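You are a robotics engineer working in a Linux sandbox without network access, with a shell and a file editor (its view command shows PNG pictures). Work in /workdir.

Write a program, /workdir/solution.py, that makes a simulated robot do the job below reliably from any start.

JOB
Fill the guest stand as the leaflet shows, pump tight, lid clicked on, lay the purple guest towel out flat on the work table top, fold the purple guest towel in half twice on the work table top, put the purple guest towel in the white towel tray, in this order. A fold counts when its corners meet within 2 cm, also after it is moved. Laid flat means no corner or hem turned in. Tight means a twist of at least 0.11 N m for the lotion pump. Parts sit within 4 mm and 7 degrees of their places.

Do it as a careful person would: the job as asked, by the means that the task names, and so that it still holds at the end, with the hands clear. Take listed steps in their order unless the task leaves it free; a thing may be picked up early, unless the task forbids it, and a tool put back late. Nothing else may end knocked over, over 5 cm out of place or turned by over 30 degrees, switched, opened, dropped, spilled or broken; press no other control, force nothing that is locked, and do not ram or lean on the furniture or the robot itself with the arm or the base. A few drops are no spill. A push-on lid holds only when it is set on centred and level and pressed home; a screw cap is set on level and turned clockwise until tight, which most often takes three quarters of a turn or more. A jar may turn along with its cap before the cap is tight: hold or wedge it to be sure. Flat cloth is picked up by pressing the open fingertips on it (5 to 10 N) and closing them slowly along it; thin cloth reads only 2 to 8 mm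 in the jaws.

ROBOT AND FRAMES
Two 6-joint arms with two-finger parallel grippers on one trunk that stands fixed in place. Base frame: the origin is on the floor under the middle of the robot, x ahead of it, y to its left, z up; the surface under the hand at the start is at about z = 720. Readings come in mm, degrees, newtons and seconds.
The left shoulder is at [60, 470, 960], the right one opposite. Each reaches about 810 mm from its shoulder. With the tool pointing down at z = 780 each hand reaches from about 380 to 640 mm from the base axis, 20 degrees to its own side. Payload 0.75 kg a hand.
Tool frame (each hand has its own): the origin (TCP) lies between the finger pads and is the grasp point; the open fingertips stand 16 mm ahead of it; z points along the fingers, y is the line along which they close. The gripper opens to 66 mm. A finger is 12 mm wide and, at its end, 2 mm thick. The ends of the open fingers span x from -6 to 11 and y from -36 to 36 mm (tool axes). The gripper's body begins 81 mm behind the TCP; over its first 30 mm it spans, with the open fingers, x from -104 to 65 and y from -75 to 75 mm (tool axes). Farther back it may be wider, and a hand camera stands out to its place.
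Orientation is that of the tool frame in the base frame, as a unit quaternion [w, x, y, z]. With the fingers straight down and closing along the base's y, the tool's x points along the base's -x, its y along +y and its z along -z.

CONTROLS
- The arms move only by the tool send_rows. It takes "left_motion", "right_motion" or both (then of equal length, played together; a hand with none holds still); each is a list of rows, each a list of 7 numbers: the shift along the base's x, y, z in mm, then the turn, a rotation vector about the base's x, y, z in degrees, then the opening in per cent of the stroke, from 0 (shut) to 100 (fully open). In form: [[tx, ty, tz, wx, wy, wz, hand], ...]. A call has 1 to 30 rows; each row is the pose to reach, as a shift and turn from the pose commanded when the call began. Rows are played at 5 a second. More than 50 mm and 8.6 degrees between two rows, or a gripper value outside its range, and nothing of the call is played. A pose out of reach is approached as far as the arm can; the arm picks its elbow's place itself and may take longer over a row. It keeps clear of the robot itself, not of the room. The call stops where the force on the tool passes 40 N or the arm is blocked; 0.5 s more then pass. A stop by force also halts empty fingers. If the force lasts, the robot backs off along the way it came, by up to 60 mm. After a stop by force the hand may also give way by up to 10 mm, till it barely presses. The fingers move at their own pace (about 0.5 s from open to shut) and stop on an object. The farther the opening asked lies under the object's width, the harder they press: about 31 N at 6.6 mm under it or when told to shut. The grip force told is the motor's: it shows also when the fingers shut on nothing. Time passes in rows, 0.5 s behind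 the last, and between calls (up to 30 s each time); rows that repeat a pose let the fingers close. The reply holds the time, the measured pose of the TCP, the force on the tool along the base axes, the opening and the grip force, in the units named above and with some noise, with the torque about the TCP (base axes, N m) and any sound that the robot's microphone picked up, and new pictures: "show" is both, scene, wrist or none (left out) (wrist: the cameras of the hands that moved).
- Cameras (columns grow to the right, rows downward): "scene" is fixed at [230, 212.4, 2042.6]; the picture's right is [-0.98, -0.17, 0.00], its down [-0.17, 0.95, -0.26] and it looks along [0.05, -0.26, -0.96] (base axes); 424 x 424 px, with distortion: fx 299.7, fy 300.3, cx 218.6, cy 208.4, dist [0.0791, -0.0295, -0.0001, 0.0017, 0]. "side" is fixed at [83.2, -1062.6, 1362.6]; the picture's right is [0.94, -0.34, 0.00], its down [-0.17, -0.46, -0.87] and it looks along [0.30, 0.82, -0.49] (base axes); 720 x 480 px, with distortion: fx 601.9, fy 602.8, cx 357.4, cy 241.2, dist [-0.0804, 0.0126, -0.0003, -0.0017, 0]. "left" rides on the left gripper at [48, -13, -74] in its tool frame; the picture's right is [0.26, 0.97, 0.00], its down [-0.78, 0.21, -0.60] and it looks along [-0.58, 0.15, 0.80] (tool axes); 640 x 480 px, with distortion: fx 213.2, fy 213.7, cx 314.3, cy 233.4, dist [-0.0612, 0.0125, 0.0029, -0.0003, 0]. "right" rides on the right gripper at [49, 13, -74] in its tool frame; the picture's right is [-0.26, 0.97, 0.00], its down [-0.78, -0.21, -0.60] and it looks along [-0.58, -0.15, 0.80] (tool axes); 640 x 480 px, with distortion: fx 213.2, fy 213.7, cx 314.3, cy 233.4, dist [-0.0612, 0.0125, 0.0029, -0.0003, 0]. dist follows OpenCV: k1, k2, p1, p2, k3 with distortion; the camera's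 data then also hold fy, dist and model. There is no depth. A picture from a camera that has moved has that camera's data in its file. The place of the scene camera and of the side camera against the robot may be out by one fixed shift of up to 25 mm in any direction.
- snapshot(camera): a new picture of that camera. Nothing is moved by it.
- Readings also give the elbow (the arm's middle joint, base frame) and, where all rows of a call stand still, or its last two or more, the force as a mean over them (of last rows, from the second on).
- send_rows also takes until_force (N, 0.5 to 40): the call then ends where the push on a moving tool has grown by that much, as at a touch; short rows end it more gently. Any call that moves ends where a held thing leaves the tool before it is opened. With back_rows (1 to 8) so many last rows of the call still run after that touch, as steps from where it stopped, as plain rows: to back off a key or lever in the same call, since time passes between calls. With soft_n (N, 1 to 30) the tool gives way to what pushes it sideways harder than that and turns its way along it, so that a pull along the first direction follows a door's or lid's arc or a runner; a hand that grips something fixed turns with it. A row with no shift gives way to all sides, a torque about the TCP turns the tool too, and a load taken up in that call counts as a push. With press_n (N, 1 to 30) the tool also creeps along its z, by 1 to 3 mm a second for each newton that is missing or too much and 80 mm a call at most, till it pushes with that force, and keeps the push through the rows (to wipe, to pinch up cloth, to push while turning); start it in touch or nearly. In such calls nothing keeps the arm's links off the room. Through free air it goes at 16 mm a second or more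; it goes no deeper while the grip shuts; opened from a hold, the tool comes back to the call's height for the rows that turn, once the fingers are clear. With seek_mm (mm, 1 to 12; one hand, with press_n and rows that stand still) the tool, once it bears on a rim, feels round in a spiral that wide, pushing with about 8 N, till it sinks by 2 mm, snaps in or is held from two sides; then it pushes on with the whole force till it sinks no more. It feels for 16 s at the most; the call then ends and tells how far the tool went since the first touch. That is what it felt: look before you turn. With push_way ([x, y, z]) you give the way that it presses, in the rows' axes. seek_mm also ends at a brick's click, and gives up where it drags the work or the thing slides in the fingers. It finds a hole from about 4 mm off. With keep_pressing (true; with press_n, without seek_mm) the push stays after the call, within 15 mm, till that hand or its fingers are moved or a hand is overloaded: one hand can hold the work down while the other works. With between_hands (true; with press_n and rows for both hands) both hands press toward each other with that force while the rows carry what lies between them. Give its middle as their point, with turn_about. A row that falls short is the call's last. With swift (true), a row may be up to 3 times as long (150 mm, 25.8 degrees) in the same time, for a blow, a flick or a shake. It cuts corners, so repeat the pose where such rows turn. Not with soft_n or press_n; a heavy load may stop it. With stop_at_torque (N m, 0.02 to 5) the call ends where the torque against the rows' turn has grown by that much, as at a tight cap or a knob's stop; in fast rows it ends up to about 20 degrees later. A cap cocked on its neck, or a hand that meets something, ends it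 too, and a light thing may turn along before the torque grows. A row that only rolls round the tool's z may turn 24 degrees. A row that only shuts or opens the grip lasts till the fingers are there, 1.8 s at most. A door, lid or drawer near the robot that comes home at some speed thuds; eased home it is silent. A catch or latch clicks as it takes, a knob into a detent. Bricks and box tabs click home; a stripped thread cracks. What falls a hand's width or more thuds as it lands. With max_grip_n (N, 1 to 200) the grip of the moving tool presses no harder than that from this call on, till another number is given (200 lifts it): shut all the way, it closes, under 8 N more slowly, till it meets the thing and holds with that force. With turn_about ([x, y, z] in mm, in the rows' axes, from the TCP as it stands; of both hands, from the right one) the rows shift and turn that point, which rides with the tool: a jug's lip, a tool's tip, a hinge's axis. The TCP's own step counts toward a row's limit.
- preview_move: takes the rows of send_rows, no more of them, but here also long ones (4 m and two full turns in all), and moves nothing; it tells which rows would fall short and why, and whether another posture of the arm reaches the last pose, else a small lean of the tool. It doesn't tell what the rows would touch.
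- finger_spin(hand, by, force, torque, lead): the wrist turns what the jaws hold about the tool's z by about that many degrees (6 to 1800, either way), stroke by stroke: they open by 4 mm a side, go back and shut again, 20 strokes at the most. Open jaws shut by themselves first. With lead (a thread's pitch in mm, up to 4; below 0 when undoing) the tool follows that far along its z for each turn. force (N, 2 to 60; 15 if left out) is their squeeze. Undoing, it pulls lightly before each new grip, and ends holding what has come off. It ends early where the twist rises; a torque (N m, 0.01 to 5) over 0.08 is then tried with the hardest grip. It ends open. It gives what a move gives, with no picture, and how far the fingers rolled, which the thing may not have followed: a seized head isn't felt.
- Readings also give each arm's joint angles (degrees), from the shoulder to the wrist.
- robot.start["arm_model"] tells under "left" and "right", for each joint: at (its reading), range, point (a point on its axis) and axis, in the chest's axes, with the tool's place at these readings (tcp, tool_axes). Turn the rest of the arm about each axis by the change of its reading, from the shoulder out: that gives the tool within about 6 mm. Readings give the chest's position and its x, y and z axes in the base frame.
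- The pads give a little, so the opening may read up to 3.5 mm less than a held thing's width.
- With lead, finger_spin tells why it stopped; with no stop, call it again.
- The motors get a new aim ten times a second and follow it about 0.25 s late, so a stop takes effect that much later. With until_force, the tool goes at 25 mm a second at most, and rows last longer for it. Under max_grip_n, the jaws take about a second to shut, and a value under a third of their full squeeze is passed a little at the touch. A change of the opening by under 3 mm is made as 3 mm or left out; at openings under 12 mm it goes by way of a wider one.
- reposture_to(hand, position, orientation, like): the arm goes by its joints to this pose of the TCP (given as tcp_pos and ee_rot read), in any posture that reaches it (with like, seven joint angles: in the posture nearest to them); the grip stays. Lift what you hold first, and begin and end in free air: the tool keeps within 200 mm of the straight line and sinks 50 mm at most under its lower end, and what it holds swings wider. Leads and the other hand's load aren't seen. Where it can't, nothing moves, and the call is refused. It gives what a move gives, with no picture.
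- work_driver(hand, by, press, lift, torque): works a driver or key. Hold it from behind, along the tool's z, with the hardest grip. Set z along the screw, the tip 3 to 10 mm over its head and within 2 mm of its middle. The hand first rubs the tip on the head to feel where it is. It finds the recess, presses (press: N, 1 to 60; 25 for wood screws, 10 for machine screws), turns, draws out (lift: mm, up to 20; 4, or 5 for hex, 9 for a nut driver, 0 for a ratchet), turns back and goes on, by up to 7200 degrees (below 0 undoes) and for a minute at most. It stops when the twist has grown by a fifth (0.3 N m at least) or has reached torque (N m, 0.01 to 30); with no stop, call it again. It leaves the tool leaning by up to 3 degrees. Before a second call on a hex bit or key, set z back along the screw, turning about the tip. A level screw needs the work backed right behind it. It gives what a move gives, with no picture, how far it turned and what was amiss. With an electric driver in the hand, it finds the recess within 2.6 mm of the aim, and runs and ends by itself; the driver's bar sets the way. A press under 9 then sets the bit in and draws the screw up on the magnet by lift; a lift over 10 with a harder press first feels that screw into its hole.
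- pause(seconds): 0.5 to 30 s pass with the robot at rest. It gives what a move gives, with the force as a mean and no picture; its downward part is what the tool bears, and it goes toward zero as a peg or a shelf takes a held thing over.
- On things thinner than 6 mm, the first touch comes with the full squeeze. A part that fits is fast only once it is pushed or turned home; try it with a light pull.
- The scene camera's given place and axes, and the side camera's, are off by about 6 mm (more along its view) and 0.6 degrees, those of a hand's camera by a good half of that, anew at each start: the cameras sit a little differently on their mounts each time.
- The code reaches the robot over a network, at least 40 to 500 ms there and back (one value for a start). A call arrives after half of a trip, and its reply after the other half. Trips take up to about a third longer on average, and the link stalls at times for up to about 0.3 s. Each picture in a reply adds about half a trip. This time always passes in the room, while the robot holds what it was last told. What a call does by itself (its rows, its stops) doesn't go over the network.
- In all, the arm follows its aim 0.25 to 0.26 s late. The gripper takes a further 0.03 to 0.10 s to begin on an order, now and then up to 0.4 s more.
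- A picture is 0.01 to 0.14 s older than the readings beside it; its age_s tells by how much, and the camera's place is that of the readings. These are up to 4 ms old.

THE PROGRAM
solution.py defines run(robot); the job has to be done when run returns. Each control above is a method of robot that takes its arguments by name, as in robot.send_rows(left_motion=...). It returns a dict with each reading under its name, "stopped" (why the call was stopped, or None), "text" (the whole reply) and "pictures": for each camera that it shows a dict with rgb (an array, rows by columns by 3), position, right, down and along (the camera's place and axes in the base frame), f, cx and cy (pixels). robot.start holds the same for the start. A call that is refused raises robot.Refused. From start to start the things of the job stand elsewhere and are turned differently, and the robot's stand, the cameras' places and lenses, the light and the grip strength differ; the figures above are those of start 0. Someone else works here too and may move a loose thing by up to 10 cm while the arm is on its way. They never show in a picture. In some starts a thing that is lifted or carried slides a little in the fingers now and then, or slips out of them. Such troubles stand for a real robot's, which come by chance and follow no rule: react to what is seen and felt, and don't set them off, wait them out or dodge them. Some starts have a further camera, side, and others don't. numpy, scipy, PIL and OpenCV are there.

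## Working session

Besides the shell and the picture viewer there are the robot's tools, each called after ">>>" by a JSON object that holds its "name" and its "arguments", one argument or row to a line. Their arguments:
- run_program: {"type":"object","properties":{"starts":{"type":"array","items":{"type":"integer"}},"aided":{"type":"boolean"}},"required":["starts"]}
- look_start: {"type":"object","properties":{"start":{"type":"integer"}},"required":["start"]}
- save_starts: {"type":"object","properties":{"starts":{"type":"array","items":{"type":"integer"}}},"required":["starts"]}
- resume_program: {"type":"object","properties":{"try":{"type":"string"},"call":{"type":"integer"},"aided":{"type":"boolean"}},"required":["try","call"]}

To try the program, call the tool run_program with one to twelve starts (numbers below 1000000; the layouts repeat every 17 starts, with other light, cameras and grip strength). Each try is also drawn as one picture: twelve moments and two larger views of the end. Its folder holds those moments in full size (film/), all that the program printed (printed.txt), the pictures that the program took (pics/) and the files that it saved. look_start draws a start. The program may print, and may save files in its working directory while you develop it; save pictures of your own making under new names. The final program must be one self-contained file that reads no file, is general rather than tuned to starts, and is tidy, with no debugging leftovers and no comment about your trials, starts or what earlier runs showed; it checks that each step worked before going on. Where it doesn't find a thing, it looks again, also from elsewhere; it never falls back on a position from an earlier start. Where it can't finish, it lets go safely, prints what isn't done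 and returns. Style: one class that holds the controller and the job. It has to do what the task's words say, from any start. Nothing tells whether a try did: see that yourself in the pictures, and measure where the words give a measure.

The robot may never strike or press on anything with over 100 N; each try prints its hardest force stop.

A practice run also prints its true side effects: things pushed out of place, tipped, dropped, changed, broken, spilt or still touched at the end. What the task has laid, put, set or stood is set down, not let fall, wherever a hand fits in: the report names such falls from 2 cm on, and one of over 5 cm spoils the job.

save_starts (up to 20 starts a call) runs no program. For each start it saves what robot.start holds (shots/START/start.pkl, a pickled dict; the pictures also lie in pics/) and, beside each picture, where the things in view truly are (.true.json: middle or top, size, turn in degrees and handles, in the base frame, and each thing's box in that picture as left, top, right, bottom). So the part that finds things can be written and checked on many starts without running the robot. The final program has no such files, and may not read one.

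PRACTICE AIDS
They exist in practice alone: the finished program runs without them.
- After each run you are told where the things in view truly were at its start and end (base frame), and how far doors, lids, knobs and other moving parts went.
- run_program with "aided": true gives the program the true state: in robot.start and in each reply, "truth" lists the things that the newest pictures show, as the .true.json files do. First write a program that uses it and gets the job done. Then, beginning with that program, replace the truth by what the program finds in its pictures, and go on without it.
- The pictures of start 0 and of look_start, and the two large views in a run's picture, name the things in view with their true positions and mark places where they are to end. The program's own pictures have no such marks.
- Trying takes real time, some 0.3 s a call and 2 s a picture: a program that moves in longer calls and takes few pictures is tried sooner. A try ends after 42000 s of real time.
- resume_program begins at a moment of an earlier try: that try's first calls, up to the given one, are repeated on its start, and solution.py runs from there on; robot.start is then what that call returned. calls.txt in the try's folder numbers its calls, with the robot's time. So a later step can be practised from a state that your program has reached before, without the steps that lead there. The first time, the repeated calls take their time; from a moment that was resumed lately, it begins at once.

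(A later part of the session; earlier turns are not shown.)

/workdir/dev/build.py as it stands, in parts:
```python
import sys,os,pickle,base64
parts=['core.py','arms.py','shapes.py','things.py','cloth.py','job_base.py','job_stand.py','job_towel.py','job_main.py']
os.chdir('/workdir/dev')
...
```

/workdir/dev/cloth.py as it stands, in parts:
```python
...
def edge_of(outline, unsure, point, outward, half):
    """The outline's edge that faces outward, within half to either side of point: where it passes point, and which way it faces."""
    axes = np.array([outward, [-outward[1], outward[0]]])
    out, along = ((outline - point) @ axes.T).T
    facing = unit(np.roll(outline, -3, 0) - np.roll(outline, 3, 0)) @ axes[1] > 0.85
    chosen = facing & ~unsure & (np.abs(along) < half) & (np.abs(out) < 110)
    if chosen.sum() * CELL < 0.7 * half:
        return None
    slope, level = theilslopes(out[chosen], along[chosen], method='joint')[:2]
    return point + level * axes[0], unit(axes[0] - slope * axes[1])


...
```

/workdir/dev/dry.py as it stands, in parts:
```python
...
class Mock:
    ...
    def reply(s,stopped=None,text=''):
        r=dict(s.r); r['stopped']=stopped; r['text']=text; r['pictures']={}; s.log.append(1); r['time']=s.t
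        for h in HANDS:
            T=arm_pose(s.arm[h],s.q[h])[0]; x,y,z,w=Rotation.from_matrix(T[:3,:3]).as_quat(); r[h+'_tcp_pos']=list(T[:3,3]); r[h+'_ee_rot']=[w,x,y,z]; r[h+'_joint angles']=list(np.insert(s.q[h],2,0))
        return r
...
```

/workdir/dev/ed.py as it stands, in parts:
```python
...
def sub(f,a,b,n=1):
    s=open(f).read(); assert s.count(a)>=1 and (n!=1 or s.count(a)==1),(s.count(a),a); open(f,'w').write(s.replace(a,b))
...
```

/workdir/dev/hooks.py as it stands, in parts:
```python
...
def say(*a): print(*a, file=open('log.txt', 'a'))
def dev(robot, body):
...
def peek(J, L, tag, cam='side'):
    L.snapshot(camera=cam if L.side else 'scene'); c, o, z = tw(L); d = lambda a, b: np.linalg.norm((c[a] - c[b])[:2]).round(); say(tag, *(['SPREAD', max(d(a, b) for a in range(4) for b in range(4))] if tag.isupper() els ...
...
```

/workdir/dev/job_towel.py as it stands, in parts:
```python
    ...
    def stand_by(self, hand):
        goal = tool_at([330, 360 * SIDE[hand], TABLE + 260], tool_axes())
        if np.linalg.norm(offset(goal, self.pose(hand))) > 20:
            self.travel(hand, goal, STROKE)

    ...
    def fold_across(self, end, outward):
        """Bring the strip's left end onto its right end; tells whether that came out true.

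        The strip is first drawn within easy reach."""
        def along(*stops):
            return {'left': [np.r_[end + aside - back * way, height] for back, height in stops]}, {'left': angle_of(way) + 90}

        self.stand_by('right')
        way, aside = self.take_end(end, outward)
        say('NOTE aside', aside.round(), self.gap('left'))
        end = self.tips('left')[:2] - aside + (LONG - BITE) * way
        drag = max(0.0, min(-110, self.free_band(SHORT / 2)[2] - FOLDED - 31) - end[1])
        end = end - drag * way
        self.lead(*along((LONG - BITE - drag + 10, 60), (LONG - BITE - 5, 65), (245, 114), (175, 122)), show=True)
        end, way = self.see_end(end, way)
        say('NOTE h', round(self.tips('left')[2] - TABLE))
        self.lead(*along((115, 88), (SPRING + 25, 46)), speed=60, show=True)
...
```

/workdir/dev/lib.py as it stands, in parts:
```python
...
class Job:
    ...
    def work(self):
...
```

```bash
cd /workdir/dev
cat > /tmp/p.py <<'E'
from ed import *
sub('job_towel.py','''which way it faces."""
        for height, ahead in ((150, 0)''','''which way it faces."""
        self.stand_by('right')
        for height, ahead in ((150, 0)''')
sub('job_towel.py','''        self.stand_by('right')
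        way, aside = self.take_end''','''        way, aside = self.take_end''')
E
PYTHONPATH=. python /tmp/p.py
cat > e22.py <<'E'
class Cap(Exception): pass
def body(J, L):
    call, cap = J.call, [1500]
    def capped(*a, **k):
        if J.reply['time'] > cap[0]: raise Cap()
        return call(*a, **k)
    J.call = capped; find = J.find_towel_tray; began = []
    def towel(): cap[0] = J.reply['time'] + 1600; began.append(1); return find()
    J.find_towel_tray = towel
    global mark
    old = mark
    def mark(J, L):
        kept = {k: J.__dict__.pop(k) for k in ('call', 'find_towel_tray')}; n = old(J, L); J.__dict__.update(kept); return n
    try: J.work(); peek(J, L, 'END')
    except Cap: say('NOTE capped'); print('CAPPED')
def run(robot): dev(robot, body)
E
grep -n "MEETING" core.py cloth.py things.py shapes.py | head -2; python build.py; python dry2.py 0 2 2>&1 | tail -5; python build.py e22.py; cat build.py; cat job_stand.py
```

```text
cloth.py:8:MEETING = 20.0                                            # how far apart its corners may then be
True
NOTE stowed [178. 144.] [108. 114. 720.]
NOTE layers 2 7 85
{'left': array([494., -38.]), 'right': array([ 294., -228.])} 32.55764119219941
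ok 426.59999999999985 7.234076128
import sys,os,pickle,base64
parts=['core.py','arms.py','shapes.py','things.py','cloth.py','job_base.py','job_stand.py','job_towel.py','job_main.py']
os.chdir('/workdir/dev')
src=''.join(open(p).read() for p in parts if os.path.exists(p))
open('lib.py','w').write(src)
if len(sys.argv)>1:
    saved='SAVED = None\n'
    if len(sys.argv)>2:
        run,n=sys.argv[2].split(':'); saved='SAVED = %r\n'%base64.b64encode(pickle.load(open(f'../runs/{run}/marks.pkl','rb'))[int(n)])
    tail='' if sys.argv[1]=='final' else open('hooks.py').read()+saved+open(sys.argv[1]).read()
    open('../solution.py','w').write(src+tail)

    # ------------------------------------------------------------ where the things are

    def where(self, name):
        """The middle of a thing's foot."""
        board, point = self.stands[name]
        return apply(self.board(board), point)

    def note(self, name, point):
        board = 'stand' if self.over('stand', point) else 'blue tray'
        self.stands[name] = board, apply(inverse(self.board(board)), point)

    def over(self, board, points, margin=0.0):
        return (np.abs(apply(inverse(self.board(board)), points)[..., :2]) < np.add(BOARDS[board][:2], margin)).all(-1)

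    def ground(self, points):
        """The height of what a thing would stand on at these points."""
        return TABLE + np.where(self.over('stand', points), STAND_TOP, np.where(self.over('blue tray', points), TRAY_FLOOR, 0))

    def cylinders(self, skip=()):
        """All that stands about, as upright cylinders (x, y, radius, foot, top)."""
        out = []
        for name in self.stands:
            if name not in skip and name != self.load:
                x, y, z = self.where(name)
                solids = FIXTURES.get(name) or THINGS[name].solids
                out += [(x, y, radius, z + foot, z + top) for radius, foot, top in solids]
        return out

    def load_mask(self, view):
        """Where the thing in the hand hides the room."""
        mask = np.zeros_like(view.hidden)
        if self.load in THINGS and view.hand == 'right':
            for radius, foot, top in THINGS[self.load].solids:
                points = apply(self.in_hand, surface_of([(0, 0, radius + 1.5, foot, top)]))
                pixels = project(view.pic, self.mount['right'], points)
                cv2.fillConvexPoly(mask, cv2.convexHull(np.round(pixels).astype(np.int32)), 1)
        return mask

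    def check(self, name, view, foot=None):
        """Fit a standing thing near foot, or near where it was; gives its foot and how well it fits."""
        foot = self.where(name) if foot is None else foot
        others = self.cylinders([name])
        pose, _, share = fit_round(THINGS[name], view, frame(foot), [4, 4, 0.6, 0.2, 0.2, 0.1], others, hidden=view.covered)
        return pose[:3, 3], share * (tint_share(THINGS[name], view, pose, others) > 0.25)

    def search(self, name, view, middle, span):
        """Search a view for a standing thing within span of middle; tells whether it was found."""
        steps = np.arange(-span, span, 3.0)
        feet = np.stack(np.meshgrid(middle[0] + steps, middle[1] + steps, TABLE), -1).reshape(-1, 3)
        feet[:, 2] = self.ground(feet) + PUMP_FOOT * (name == 'pump')
        for x, y, radius, _, _ in self.cylinders([name, 'holder']):
            feet = feet[np.hypot(feet[:, 0] - x, feet[:, 1] - y) > radius + THINGS[name].solids[0][0] - 6]
        if name == 'pump':
            feet = feet[self.over('blue tray', feet, -10)]
        guesses = round_guesses(THINGS[name], view, feet, 5) if len(feet) else []
        fits = [(score, *self.check(name, view, foot)) for score, foot in guesses]
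        _, foot, share = max(fits, key=lambda fit: fit[2] + 0.5 * fit[0], default=(0, None, 0))
        if share > 0.45:
            self.note(name, foot)
        return share > 0.45

    def look_down(self, hand, point, height=270.0, heading=0.0):
        """Take a view from over point, or from as near to there as the arm reaches."""
        out = turn([0, 0, self.bearing(hand, point)])
        for lean, outward, back in ((-10, 0, 0), (0, 0, 30), (0, 10, 70), (0, 25, 130), (0, 35, 200)):
            axes = turn(-outward * out[:, 1]) @ tool_axes(heading, lean)
            goal = tool_at(np.r_[point[:2], TABLE + height] - back * out[:, 0], axes, self.mount[hand][:3, 3])
            goal[0, 3] = max(goal[0, 3], PEDESTAL[0] + 70)
            if self.room_in_joints(hand, goal) > 4:
                break
        self.travel(hand, goal, STROKE, show=True)
        return self.look(hand)

    def views_of(self, hand, point, first=270):
        """Views of a place, from one side after another."""
        for x, y, height, heading in ((0, 0, first, 0), (-20, -40, 290, 30), (-20, 50, 290, -30), (50, 0, 340, 0), (0, 0, 230, 60)):
            yield self.look_down(hand, np.add(point[:2], [x, y]), height, heading)

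    def locate_board(self, hand, name, point):
        self.known.discard(name)
        if not any(self.find_board(view, name) for view in self.views_of(hand, point)):
            raise Trouble(f'the {name} was not found')

    def locate(self, name, point, span=130, height=270):
        """Find a standing thing anew; gives the view that showed it."""
        self.stands.pop(name, None)
        for view in self.views_of('right', point, height):
            if self.search(name, view, point, span):
                return view
        raise Trouble(f'the {name} was not found')

    def survey(self):
        """Find the tray, the stand and all that is to go onto it."""
        view = self.look('right')
        self.stand_by('left')
        for name, ahead in (('blue tray', 0), ('stand', 150)):
            if not self.find_board(view, name):
                self.locate_board('right', name, self.pose('right')[:2, 3] + [ahead, 0])
        self.note('socket', apply(self.board('stand'), SOCKET * [1, 1, 0]))
        for board, names in (('stand', ['lid']), ('blue tray', ['mug', 'flask', 'soap', 'dish', 'pot', 'pump'])):
            view = self.look_down('right', self.board(board)[:3, 3])
            for name in [name for name in names if not self.search(name, view, self.board(board)[:3, 3], 130)]:
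                self.locate(name, self.board(board)[:3, 3], 220)
        self.note('holder', self.where('pump') - [0, 0, PUMP_FOOT])

    # ------------------------------------------------------------ keeping clear

    def joints_at(self, hand, goal):
        """Like joints_for, but in the arm's usual posture whatever its present one."""
        bearing, side = self.bearing(hand, apply(goal, WRIST)), -SIDE[hand]
        return self.joints_for(hand, goal, np.array([side * bearing, 25, 80, 0, 70, side * wrap(bearing - heading_of(goal))]))

    def room_in_joints(self, hand, goal):
        """How far, in degrees, the joints stay from their limits with the tool at goal; negative if out of reach."""
        return self.joints_at(hand, goal)[1]

    def obstacles(self, skip=()):
        points = [[(PEDESTAL[0] - back, y, z) for y in range(-650, 650, 20)
                   for back, z in ((0, PEDESTAL[1]), (0, PEDESTAL[1] - 25), (25, PEDESTAL[1]), (50, PEDESTAL[1]))]]
        if self.cylinders(skip):
            points.append(surface_of(self.cylinders(skip)))
        return np.concatenate(points + [self.top_of(board) for board in ('stand', 'white tray') if board in self.known])

    def top_of(self, board, step=20.0):
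        """Points all over a board, at the height of its top or rim."""
        a, b, z = BOARDS[board]
        x, y = np.meshgrid(*[np.linspace(-half, half, int(2 + 2 * half / step)) for half in (a, b)])
        return apply(self.board(board), np.c_[x.ravel(), y.ravel(), np.full(x.size, z)])

    def room(self, hand, pose, opening, points, with_load=False):
        """The least distance of the hand, and of its load if asked, from the points."""
        points = points[np.linalg.norm(points - pose[:3, 3], axis=1) < 240]
        if not len(points):
            return 100.0
        room = room_between(hand_boxes(hand, opening), pose, points)
        if with_load and hand == 'right' and self.load:
            local = apply(inverse(pose @ self.in_hand), points)
            radius, length = BULK[self.load]
            beyond = np.c_[np.hypot(local[:, 0], local[:, 1]) - radius, -local[:, 2], local[:, 2] - length]
            room = min(room, np.linalg.norm(beyond.clip(0), axis=1).min())
        return room

    def other_arm(self, hand):
        return arm_points(OTHER[hand], self.arm[OTHER[hand]], self.pose(OTHER[hand]))

    def travel(self, hand, goal, opening=None, **options):
        """Go up, across and down to goal, no higher than is needed to clear everything."""
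        start, points = self.pose(hand), np.r_[self.obstacles(), self.other_arm(hand)]
        size, lowest, ways = max(self.gap(hand), opening or 0), min(start[2, 3], goal[2, 3]), []
        for height in np.arange(lowest, max(lowest + 1, 1060), 8.0):
            way = self.way_round(hand, *[lifted(pose, max(0, height - pose[2, 3])) for pose in (start, goal)])
            ways.append((min(min(self.room(hand, pose, size, points, True), pose[2, 3] - lowest + 12) for pose in way), way))
            if ways[-1][0] > 9:
                break
        stopped = self.move(hand, max(ways, key=lambda way: round(way[0]))[1] + [goal], opening, **options)
        if stopped:
            away = -70 * turn([0, 0, self.bearing(hand, self.tips(hand))])[:, 0] if stopped == self.CROWDED else [0, 0, 30]
            self.move(hand, frame(away) @ self.pose(hand), until_force=20)
            raise Trouble(f'the {hand} arm was stopped: {stopped}')

    def way_round(self, hand, start, goal):
        """Poses from start, about where the hand is, to goal, along which the joints turn evenly and so stay in range."""
        first, last = (within_range(self.arm[hand], q) for q, _ in (self.joints_for(hand, start), self.joints_at(hand, goal)))
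        return [self.pose(hand, q) for q in np.linspace(first, last, int(2 + np.abs((last - first) / [2, 2, 3, 6, 4, 9]).max()))]

    def roomiest(self, poses, opening, skip, rise=60.0):
        """Of (cost, pose) pairs for the right hand, the reachable pose with most room, at and above it."""
        points = self.obstacles(skip)
        rooms = [min(self.room('right', lifted(pose, up), opening, points) for up in (0, 15, 30)) for _, pose in poses]
        order = np.argsort([cost - min(room, 14) for room, (cost, _) in zip(rooms, poses)])
        for least, margin in ((min(4, max(rooms) - 2), 9), (0, 3)):
            for k in order:
                if rooms[k] > max(0, least) and all(self.room_in_joints('right', lifted(poses[k][1], up)) > margin for up in (-5, rise)):
                    return poses[k][1]
        raise Trouble('there is no room for the hand')

    # ------------------------------------------------------------ picking up and setting down

    def lean_for(self, point):
        """How far the tool has to lean outward to reach point with ease, and to keep off the standing brush."""
        tall = self.obstacles()
        tall = tall[(tall[:, 2] > TABLE + 120) & (tall[:, 0] > PEDESTAL[0])]
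        for lean in (0, 8, 16, 24):
            poses = [tool_at(point, tool_axes(heading, lean), PAD) for heading in range(10, 51, 10)]
            if self.room_in_joints('right', poses[0]) > 7 and max(self.room('right', pose, 40, tall) for pose in poses) > 13:
                return lean
        return 30

    def pick(self, name, goal, headings=HEADINGS):
        """Take a standing thing between the fingers and lift it a little, held so that it can be set down at goal."""
        thing = THINGS[name]
        (width, height), top = thing.grip, max(solid[2] for solid in thing.solids)
        opening = min(STROKE, max(width + 16, 36))
        for _ in range(5):
            foot = self.where(name)
            lean = max(self.lean_for(point + [0, 0, height]) for point in (foot, goal))
            grasp = self.roomiest([(abs(heading - headings[0]) / 30, tool_at(foot + [0, 0, height], tool_axes(heading, lean), PAD))
                                   for heading in headings], opening, [name] + ['holder'] * (name == 'pump'))
            self.travel('right', lifted(grasp, top - height + 30), opening, show=True)
            for rise in (top - height + 8, 0):
                seen, share = self.check(name, self.look('right'))
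                if share < 0.4 or np.linalg.norm(seen - foot) > 8:
                    break
                self.note(name, seen)
                grasp = tool_at(np.r_[seen[:2], foot[2] + height], grasp[:3, :3], PAD)
                if rise:
                    self.move('right', lifted(grasp, rise), speed=60, show=True)
            else:
                self.settle('right', lifted(grasp, top - height + 8), 1.5)
                self.move('right', grasp, speed=40, until_force=12)
                if self.pose('right')[2, 3] < grasp[2, 3] + 4.5 and self.close_on(name, grasp):
                    return
                self.grip({'right': opening})
            self.move('right', lifted(self.pose('right'), top - height + 10))
            self.locate(name, foot)
        raise Trouble(f'the {name} could not be picked up')

    def close_on(self, name, grasp):
        width = THINGS[name].grip[0]
        self.settle('right', grasp, 1.5, 2)
        self.grip({'right': max(0.0, width - 20)}, 6)
        if abs(self.gap('right') + 1.5 - width) > 4:
            return False
        self.in_hand = inverse(self.pose('right')) @ frame(self.where(name))
        self.in_hand[1, 3] *= 0.3
        self.load, self.taken_at, self.as_taken = name, self.pose('right'), self.in_hand
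        return True

    def holds(self):
        return self.gap('right') > self.opening['right'] + 5

    def see_load(self, view):
        """Measure how the load lies in the fingers, also if it has slid or tipped; tells whether it was seen there."""
        thing, tool = THINGS[self.load], self.pose('right')
        if not self.holds():
            return False
        pose, pads = tool @ self.in_hand, apply(tool, PAD)
        lever = np.eye(6)
        lever[:3, 3:] = np.radians(np.cross(np.eye(3), pose[:3, 3] - pads)).T
        mix = lever @ np.kron(np.eye(2), tool[:3, :3]) * [1.5, 0.8, 1.5, 1.0, 2.0, 0.2]
        fits = [fit_round(thing, view, pose, mix @ mix.T * (0.05 if self.load == 'brush' else 1))]
        for slides, tips in (((4, -4, 8, -8, 12, -12, 17, -17), (0,)), ((0, 6, -6, 12), (-7, 7, -14, 14, -22, 22))):
            if max(fit[2] for fit in fits) < 0.62:
                fits += [fit_round(thing, view, nudged(pose, lever @ np.r_[0, 0, -slide, tip * tool[:3, 1]]), mix @ mix.T)
                         for slide in slides for tip in tips]
< truncated lines 264-464 >
... show=True)
        raise Trouble('the lid would not click on')

    def heading(self, hand='right'):
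        return heading_of(self.pose(hand))

    def bearing(self, hand, point):
        """The direction of a point from the hand's shoulder."""
        out = point[:2] - self.arm[hand]['points'][0][:2]
        return np.degrees(np.arctan2(out[1], out[0]))

    def pressing(self, hand, point, force):
        """Where to aim so that the arm presses straight down on point with about that force; it is softer at long reach."""
        stiffness = 0.8 * (490 / np.clip(self.reach(hand, point), 390, 620)) ** 2.2
        return point - force / stiffness * (turn([0, 0, self.bearing(hand, point)]) @ [0.47, 0, 1])

    def set_pump(self):
        """Take the pump from its holder, hang it into the flask and start its thread."""
        view = self.locate('pump', self.where('pump'), 110, 210)
        self.note('holder', self.where('pump') - [0, 0, PUMP_FOOT])
        nozzle = wrap(BEARINGS[nozzle_votes(view, self.where('pump')).argmax()], 180)
        self.pick('pump', self.place_of('pump'), [nozzle + side for side in (30, 15, 0, -20)])
        self.move('right', lifted(self.pose('right'), 56), speed=40)

        def neck(rise=0.0):
            return self.where('flask') + [0, 0, PUMP_LOOSE + rise]

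        heading = self.carry(neck(), 50, ['flask'], [self.bearing('right', neck()) + 155])
        self.insert(lambda: neck(12), 64 - PUMP_LOOSE, heading, 0.7, 'flask', 0)
        for _ in range(3):
            self.align(lambda: neck(9), heading, 0.9, 'flask')
            if self.lower(neck(-2), heading) < 4.8:
                break
        self.bear_down(heading, 6)
        self.twist(heading, 310)
        self.in_hand = inverse(self.pose('right')) @ frame(neck(-2.0))
        self.let_go()

    def see_pump(self):
        """Measure the pump on the flask; gives the votes for where its nozzle points."""
        view = self.look('right')
        foot, share = self.check('flask', view)
        if share > 0.3 and np.linalg.norm(foot - self.place_of('flask')) < 2.5:
            self.note('flask', np.r_[foot[:2], self.place_of('flask')[2]])
        say('  flask seen', round(share, 2))
        guess = np.r_[self.where('flask')[:2], self.where('pump')[2]]
        pose, _, share = fit_round(THINGS['pump'], view, frame(guess), [0.5, 0.5, 2, 0.3, 0.3, 0.1])
        say('  pump seen', round(share, 2), pose[:3, 3] - self.place_of('flask'), rel(self.robot, 'pump'), rel(self.robot, 'flask'))
        height = np.clip(pose[2, 3] - self.where('flask')[2], PLACES['pump'][1], PUMP_LOOSE)
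        self.note('pump', self.where('flask') + [0, 0, height] if share > 0.5 else guess)
        return nozzle_votes(view, self.where('pump'))

    def take_head(self, highest):
        """Grip the pump's head, clear of the nozzle, with the fingertips on its collar; gives the hand's heading and the nozzle's."""
        def grasp(rise):
            return tool_at(self.where('pump') + [0, 0, COLLAR + rise], tool_axes(heading), PAD)

        votes = self.see_pump()
        for _ in range(6):
            nozzle = BEARINGS[votes.argmax()]
            heading = highest - max(0.0, (highest - nozzle + 24) % 180 - 48)
            self.move('right', self.way_round('right', self.pose('right'), grasp(28)), 44, speed=80, show=True)
            votes = votes + self.see_pump()
            if abs(wrap(BEARINGS[votes.argmax()] - heading, 180)) > 33:
                continue
            self.move('right', grasp(1.5), 36, speed=40)
            if self.pose('right')[2, 3] < grasp(7)[2, 3]:
                self.settle('right', grasp(1.5), 1.2, 2)
                self.grip({'right': 0}, 5)
                say('  head', self.gap('right'), apply(self.pose('right'), PAD) - self.place_of('flask'), BEARINGS[votes.argmax()])
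                if abs(self.gap('right') - 15.5) < 3:
                    self.load, self.in_hand = 'pump', inverse(self.pose('right')) @ frame(self.where('pump'))
                    self.in_hand[1, 3] = 0
                    return heading, BEARINGS[votes.argmax()]
                self.note('pump', self.where('pump') + [0, 0, 2.5 * np.sign(self.gap('right') - 15.5)])
                self.grip({'right': 36})
            self.move('right', lifted(self.pose('right'), 28), speed=60, show=True)
            votes = self.see_pump()
        raise Trouble('the pump could not be gripped')

    def bear_down(self, heading, force):
        """Press the load down with about that force, without pushing it aside."""
        foot = np.r_[self.where(PLACES[self.load][0])[:2], self.load_foot()[2]]
        pads, aim = apply(self.holding(foot, heading), PAD), self.pressing('right', foot, force)
        self.move('right', self.pose('right'))
        for _ in range(3):
            if self.move('right', self.holding(aim, heading), speed=25, pressed=True):
                break
            miss = (apply(self.pose('right'), PAD) - pads) * [1, 1, 0]
            say('    press', miss, self.reply['right_force'], self.load_foot()[2] - foot[2], extra(self.reply))
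            if np.linalg.norm(miss) < 1.5 and -3 < self.push('right') - force < 6:
                break
            aim = self.pressing('right', aim - miss, np.clip(force - self.push('right'), -3, 8))

    def twist(self, heading, by):
        """Turn the pump clockwise as it is pressed; gives the new heading and how surely the pump resists, from 0 to 1."""
        aim = (self.goal['right'] @ self.in_hand)[:3, 3]
        stopped = self.move('right', [self.holding(aim - [0, 0, a / 120], heading - a) for a in np.linspace(0, by, int(2 + by / 10))],
                            pressed=True, stop_at_torque=TWIST)
        heading += wrap(self.heading() - heading + by / 2) - by / 2
        felt = -self.reading('right')[:3, 2] @ self.reply['right_wrist_torque']
        say('  turn', round(heading), self.load_foot() - self.place_of('flask'), self.reply['right_force'], round(felt, 2), bool(stopped))
        return heading, 1.0 if 'torque' in (stopped or '') else np.interp(felt, [0.13, 0.15, 0.25], [0, 0.34, 1])

    def screw_pump(self):
        """Screw the pump down until it sits low and resists; pressing holds the flask still.

        Once it resists the turns are kept short, since a head that slips in the fingers rolls out of them."""
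        middle = self.bearing('right', self.where('flask'))
        for stroke_count, force in enumerate((11, 19, 20, 22, 24, 25)):
            heading, resisted = self.take_head(middle + 158)[0], 0.0
            self.bear_down(heading, force)
            while heading > middle - (158 if resisted else 135) and resisted < 1:
                if not self.holds() or np.linalg.norm((self.load_foot() - self.where('flask'))[:2]) > 7:
                    break
                heading, resists = self.twist(heading, 15 if resisted else min(50, heading - middle + 145))
                resisted = (resisted + resists) * (resists > 0)
                if resisted < 1 and self.holds() and self.push('right') < force - 5:
                    self.bear_down(heading, force)
            self.let_go()
            self.see_pump()
            if resisted >= 1 and (stroke_count > 2 or self.where('pump')[2] < self.place_of('pump')[2] + 2.5):
                return self.confirm('flask')
        raise Trouble('the pump would not get tight')

    def face_nozzle(self):
        """Turn the flask in its well, clockwise by the pump, until the nozzle points to the front as in the leaflet."""
        def turn_from(nozzle):
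            return (nozzle - heading_of(self.board('stand')) - 180 + 25) % 360 - 25

        middle = self.bearing('right', self.where('flask'))
        for within in (5, 6, 8, 12, 20):
            by = turn_from(BEARINGS[self.see_pump().argmax()])
            say('  nozzle off', by)
            if abs(by) < within:
                return
            heading, nozzle = self.take_head(middle + min(158, by / 2 + 90))
            foot, by = self.load_foot(), min(turn_from(nozzle) + 2, heading - middle + 160)
            self.move('right', [self.holding(foot, heading - a) for a in np.linspace(0, by, int(2 + abs(by) / 10))], touch=True)
            self.let_go()
        print('The nozzle may not point to the front.')

    # ------------------------------------------------------------ the toothbrush

    def find_brush(self):
        """The pose of the lying brush, and its covariance."""
        for view in self.views_of('right', self.board('blue tray')[:3, 3], 220):
            fits = [fit_round(THINGS['brush'], view, guess, [4, 4, 5, 1.5, 1.5, 4], self.cylinders())
                    for guess in brush_guesses(view, TABLE + 18)]
            pose, cov, share = max(fits, key=lambda fit: fit[2])
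            say('  brush', share, pose[:3, 3], pose[:3, 2] * 57.3)
            if share > 0.75:
                return pose, cov
        raise Trouble('the toothbrush was not found')

    def brush_grasp(self, lying, skip=()):
        """A slanting grip on the handle, rolled about it as far as the hand needs for room."""
        left = unit(np.cross([0, 0, 1], lying[:3, 2]))
        axes = np.c_[lying[:3, 2], left, np.cross(lying[:3, 2], left)]
        point = apply(lying, [0, 0, THINGS['brush'].grip[1]])
        depth = 7.0 if point[2] > self.ground(point) + 10 else 10.0
        return self.roomiest([(abs(roll) / 5, tool_at(point, axes @ turn([roll, 0, 0]) @ tool_axes(0, -20), [3, 0, depth]))
                              for roll in range(-35, 36, 5)], 22, skip)

    def pick_brush(self):
        self.stands.pop('brush', None)
        for _ in range(5):
            lying, cov = self.find_brush()
            grasp = self.brush_grasp(lying, ['pot'])
            if self.room('right', grasp, 22, surface_of(self.cylinders(set(self.stands) - {'pot'}))) < 4:
                self.park('pot', grasp)
                continue
            in_hand = inverse(grasp) @ lying
            self.travel('right', lifted(grasp @ frame([0, 0, -22]), 30), 30, show=True)
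            for back in (22, 0):
                seen, cov, share = fit_round(THINGS['brush'], self.look('right'), lying, cov + np.diag([1, 1, 0.6, 0.3, 0.3, 0.5]) ** 2, self.cylinders())
                say('  brush', share, seen[:3, 3], seen[:3, 2] * 57.3)
                if share < 0.45:
                    break
                swing = np.degrees(np.cross(lying[:3, 2], seen[:3, 2]))
                lying = frame(seen[:3, 3], turn(swing) @ lying[:3, :3])
                grasp = lying @ inverse(in_hand)
                if back:
                    self.move('right', grasp @ frame([0, 0, -back]), 22, speed=60, show=True)
            else:
                self.settle('right', grasp @ frame([0, 0, -22]), 1.5)
                self.move('right', grasp, speed=30)
                self.settle('right', grasp, 1.2, 2)
                self.grip({'right': 0}, 5)
                say('  closed', self.gap('right'), (inverse(self.pose('right')) @ lying)[:3, 3], in_hand[:3, 3])
                if abs(self.gap('right') - 10.5) < 3:
                    in_hand[[0, 2], 3] = (inverse(self.pose('right')) @ lying)[[0, 2], 3]
                    self.load, self.in_hand, self.taken_at = 'brush', in_hand, self.pose('right')
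                    return self.move('right', lifted(self.pose('right'), 30), speed=50, show=True)
                self.grip({'right': 22})
            self.move('right', [self.pose('right') @ frame([0, 0, -22]), lifted(self.pose('right') @ frame([0, 0, -22]), 30)])
        raise Trouble('the toothbrush could not be picked up')

    def stand_brush(self):
        """Turn the brush upright and lower it into its socket."""
        self.pick_brush()
        self.see_load(self.look('right'))

        def seat():
            return self.where('socket') + [0, 0, SOCKET[2] - SOCKET_DEPTH]

        self.travel('right', tool_at(seat() + [-15, -25, 130], tool_axes(60, 10)), speed=100, show=True)
        self.see_load(self.look('right'))
        self.travel('right', self.holding(seat() + [-25, -45, SOCKET_DEPTH + 25], 60), speed=100, show=True)
        self.see_load(self.look('right'))
        heading = self.carry(seat(), SOCKET_DEPTH + 12, ['socket'], (45, 60, 75))
        self.insert(seat, SOCKET_DEPTH, heading, force=0, probe=2.5)
        self.empty.discard('socket')
        self.move('right', self.pose('right'))
        self.load = None
        self.note('brush', seat())
        self.grip({'right': 26}, 4)
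        back = self.pose('right') @ frame([0, 0, -45])
        self.move('right', [back, lifted(back, 120), tool_at(seat() + [-20, -35, 200], tool_axes(heading), PAD)], speed=100)

    def over_brush(self, heading, rise, shift=(0.0, 0.0), ahead=0.0):
        """The pose with the fingertips by rise over the top of the standing brush."""
        return tool_at(self.where('brush') + np.r_[shift, BULK['brush'][1] + rise], tool_axes(heading), TIP + [ahead, 0, 0])

    def see_bristles(self):
        """How far the top of the standing brush is off the socket's axis, and which way the bristles point."""
        for heading in (0, 50, -50):
            self.travel('right', self.over_brush(heading, 30), 30, show=True)
            lean, bearing, fit = fit_brush_head(self.look('right'), self.where('brush') - [0, 0, 1.5])
            say('  bristles', lean, bearing, fit, rel(self.robot, 'brush'))
            if fit > 0.6:
                return lean + 1.5 * turn([0, 0, heading])[:2, 0], bearing
        raise Trouble('the toothbrush does not stand in its socket')

    def face_bristles(self):
        """Take the standing brush by its flat head, set it upright and turn the bristles as in the leaflet."""
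        for turns in range(4):
            lean, bearing = self.see_bristles()
            wanted = heading_of(self.board('stand')) - 90
            if turns and abs(wrap(bearing - wanted)) < 20 and (np.linalg.norm(lean) < 4.5 or turns == 3):
                return
            start, end, ahead = (wrap(bearing + 180), wanted + 180, 1.8) if abs(bearing) > 40 else (bearing, wanted, -2.5)
            self.move('right', self.way_round('right', self.pose('right'), self.over_brush(start, 10, lean, ahead)), speed=60)
            self.settle('right', self.over_brush(start, 10, lean, ahead), 1.2)
            if not self.move('right', self.over_brush(start, -11, lean, ahead), speed=40, until_force=12):
                self.grip({'right': 0}, 6)
                say('  gap', self.gap('right'))
                shares = np.linspace(0, 1, int(2 + abs(end - start) / 10))
                path = [self.over_brush(start + s * (end - start), -10.5, (1 - s) * lean + s * np.array([0, 1.5]), ahead) for s in shares]
                self.move('right', path, speed=40)
                self.settle('right', path[-1], 1.0)
                self.grip({'right': 26}, 5)
            self.move('right', lifted(self.pose('right'), 30), speed=60)
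        raise Trouble('the toothbrush could not be turned')
```

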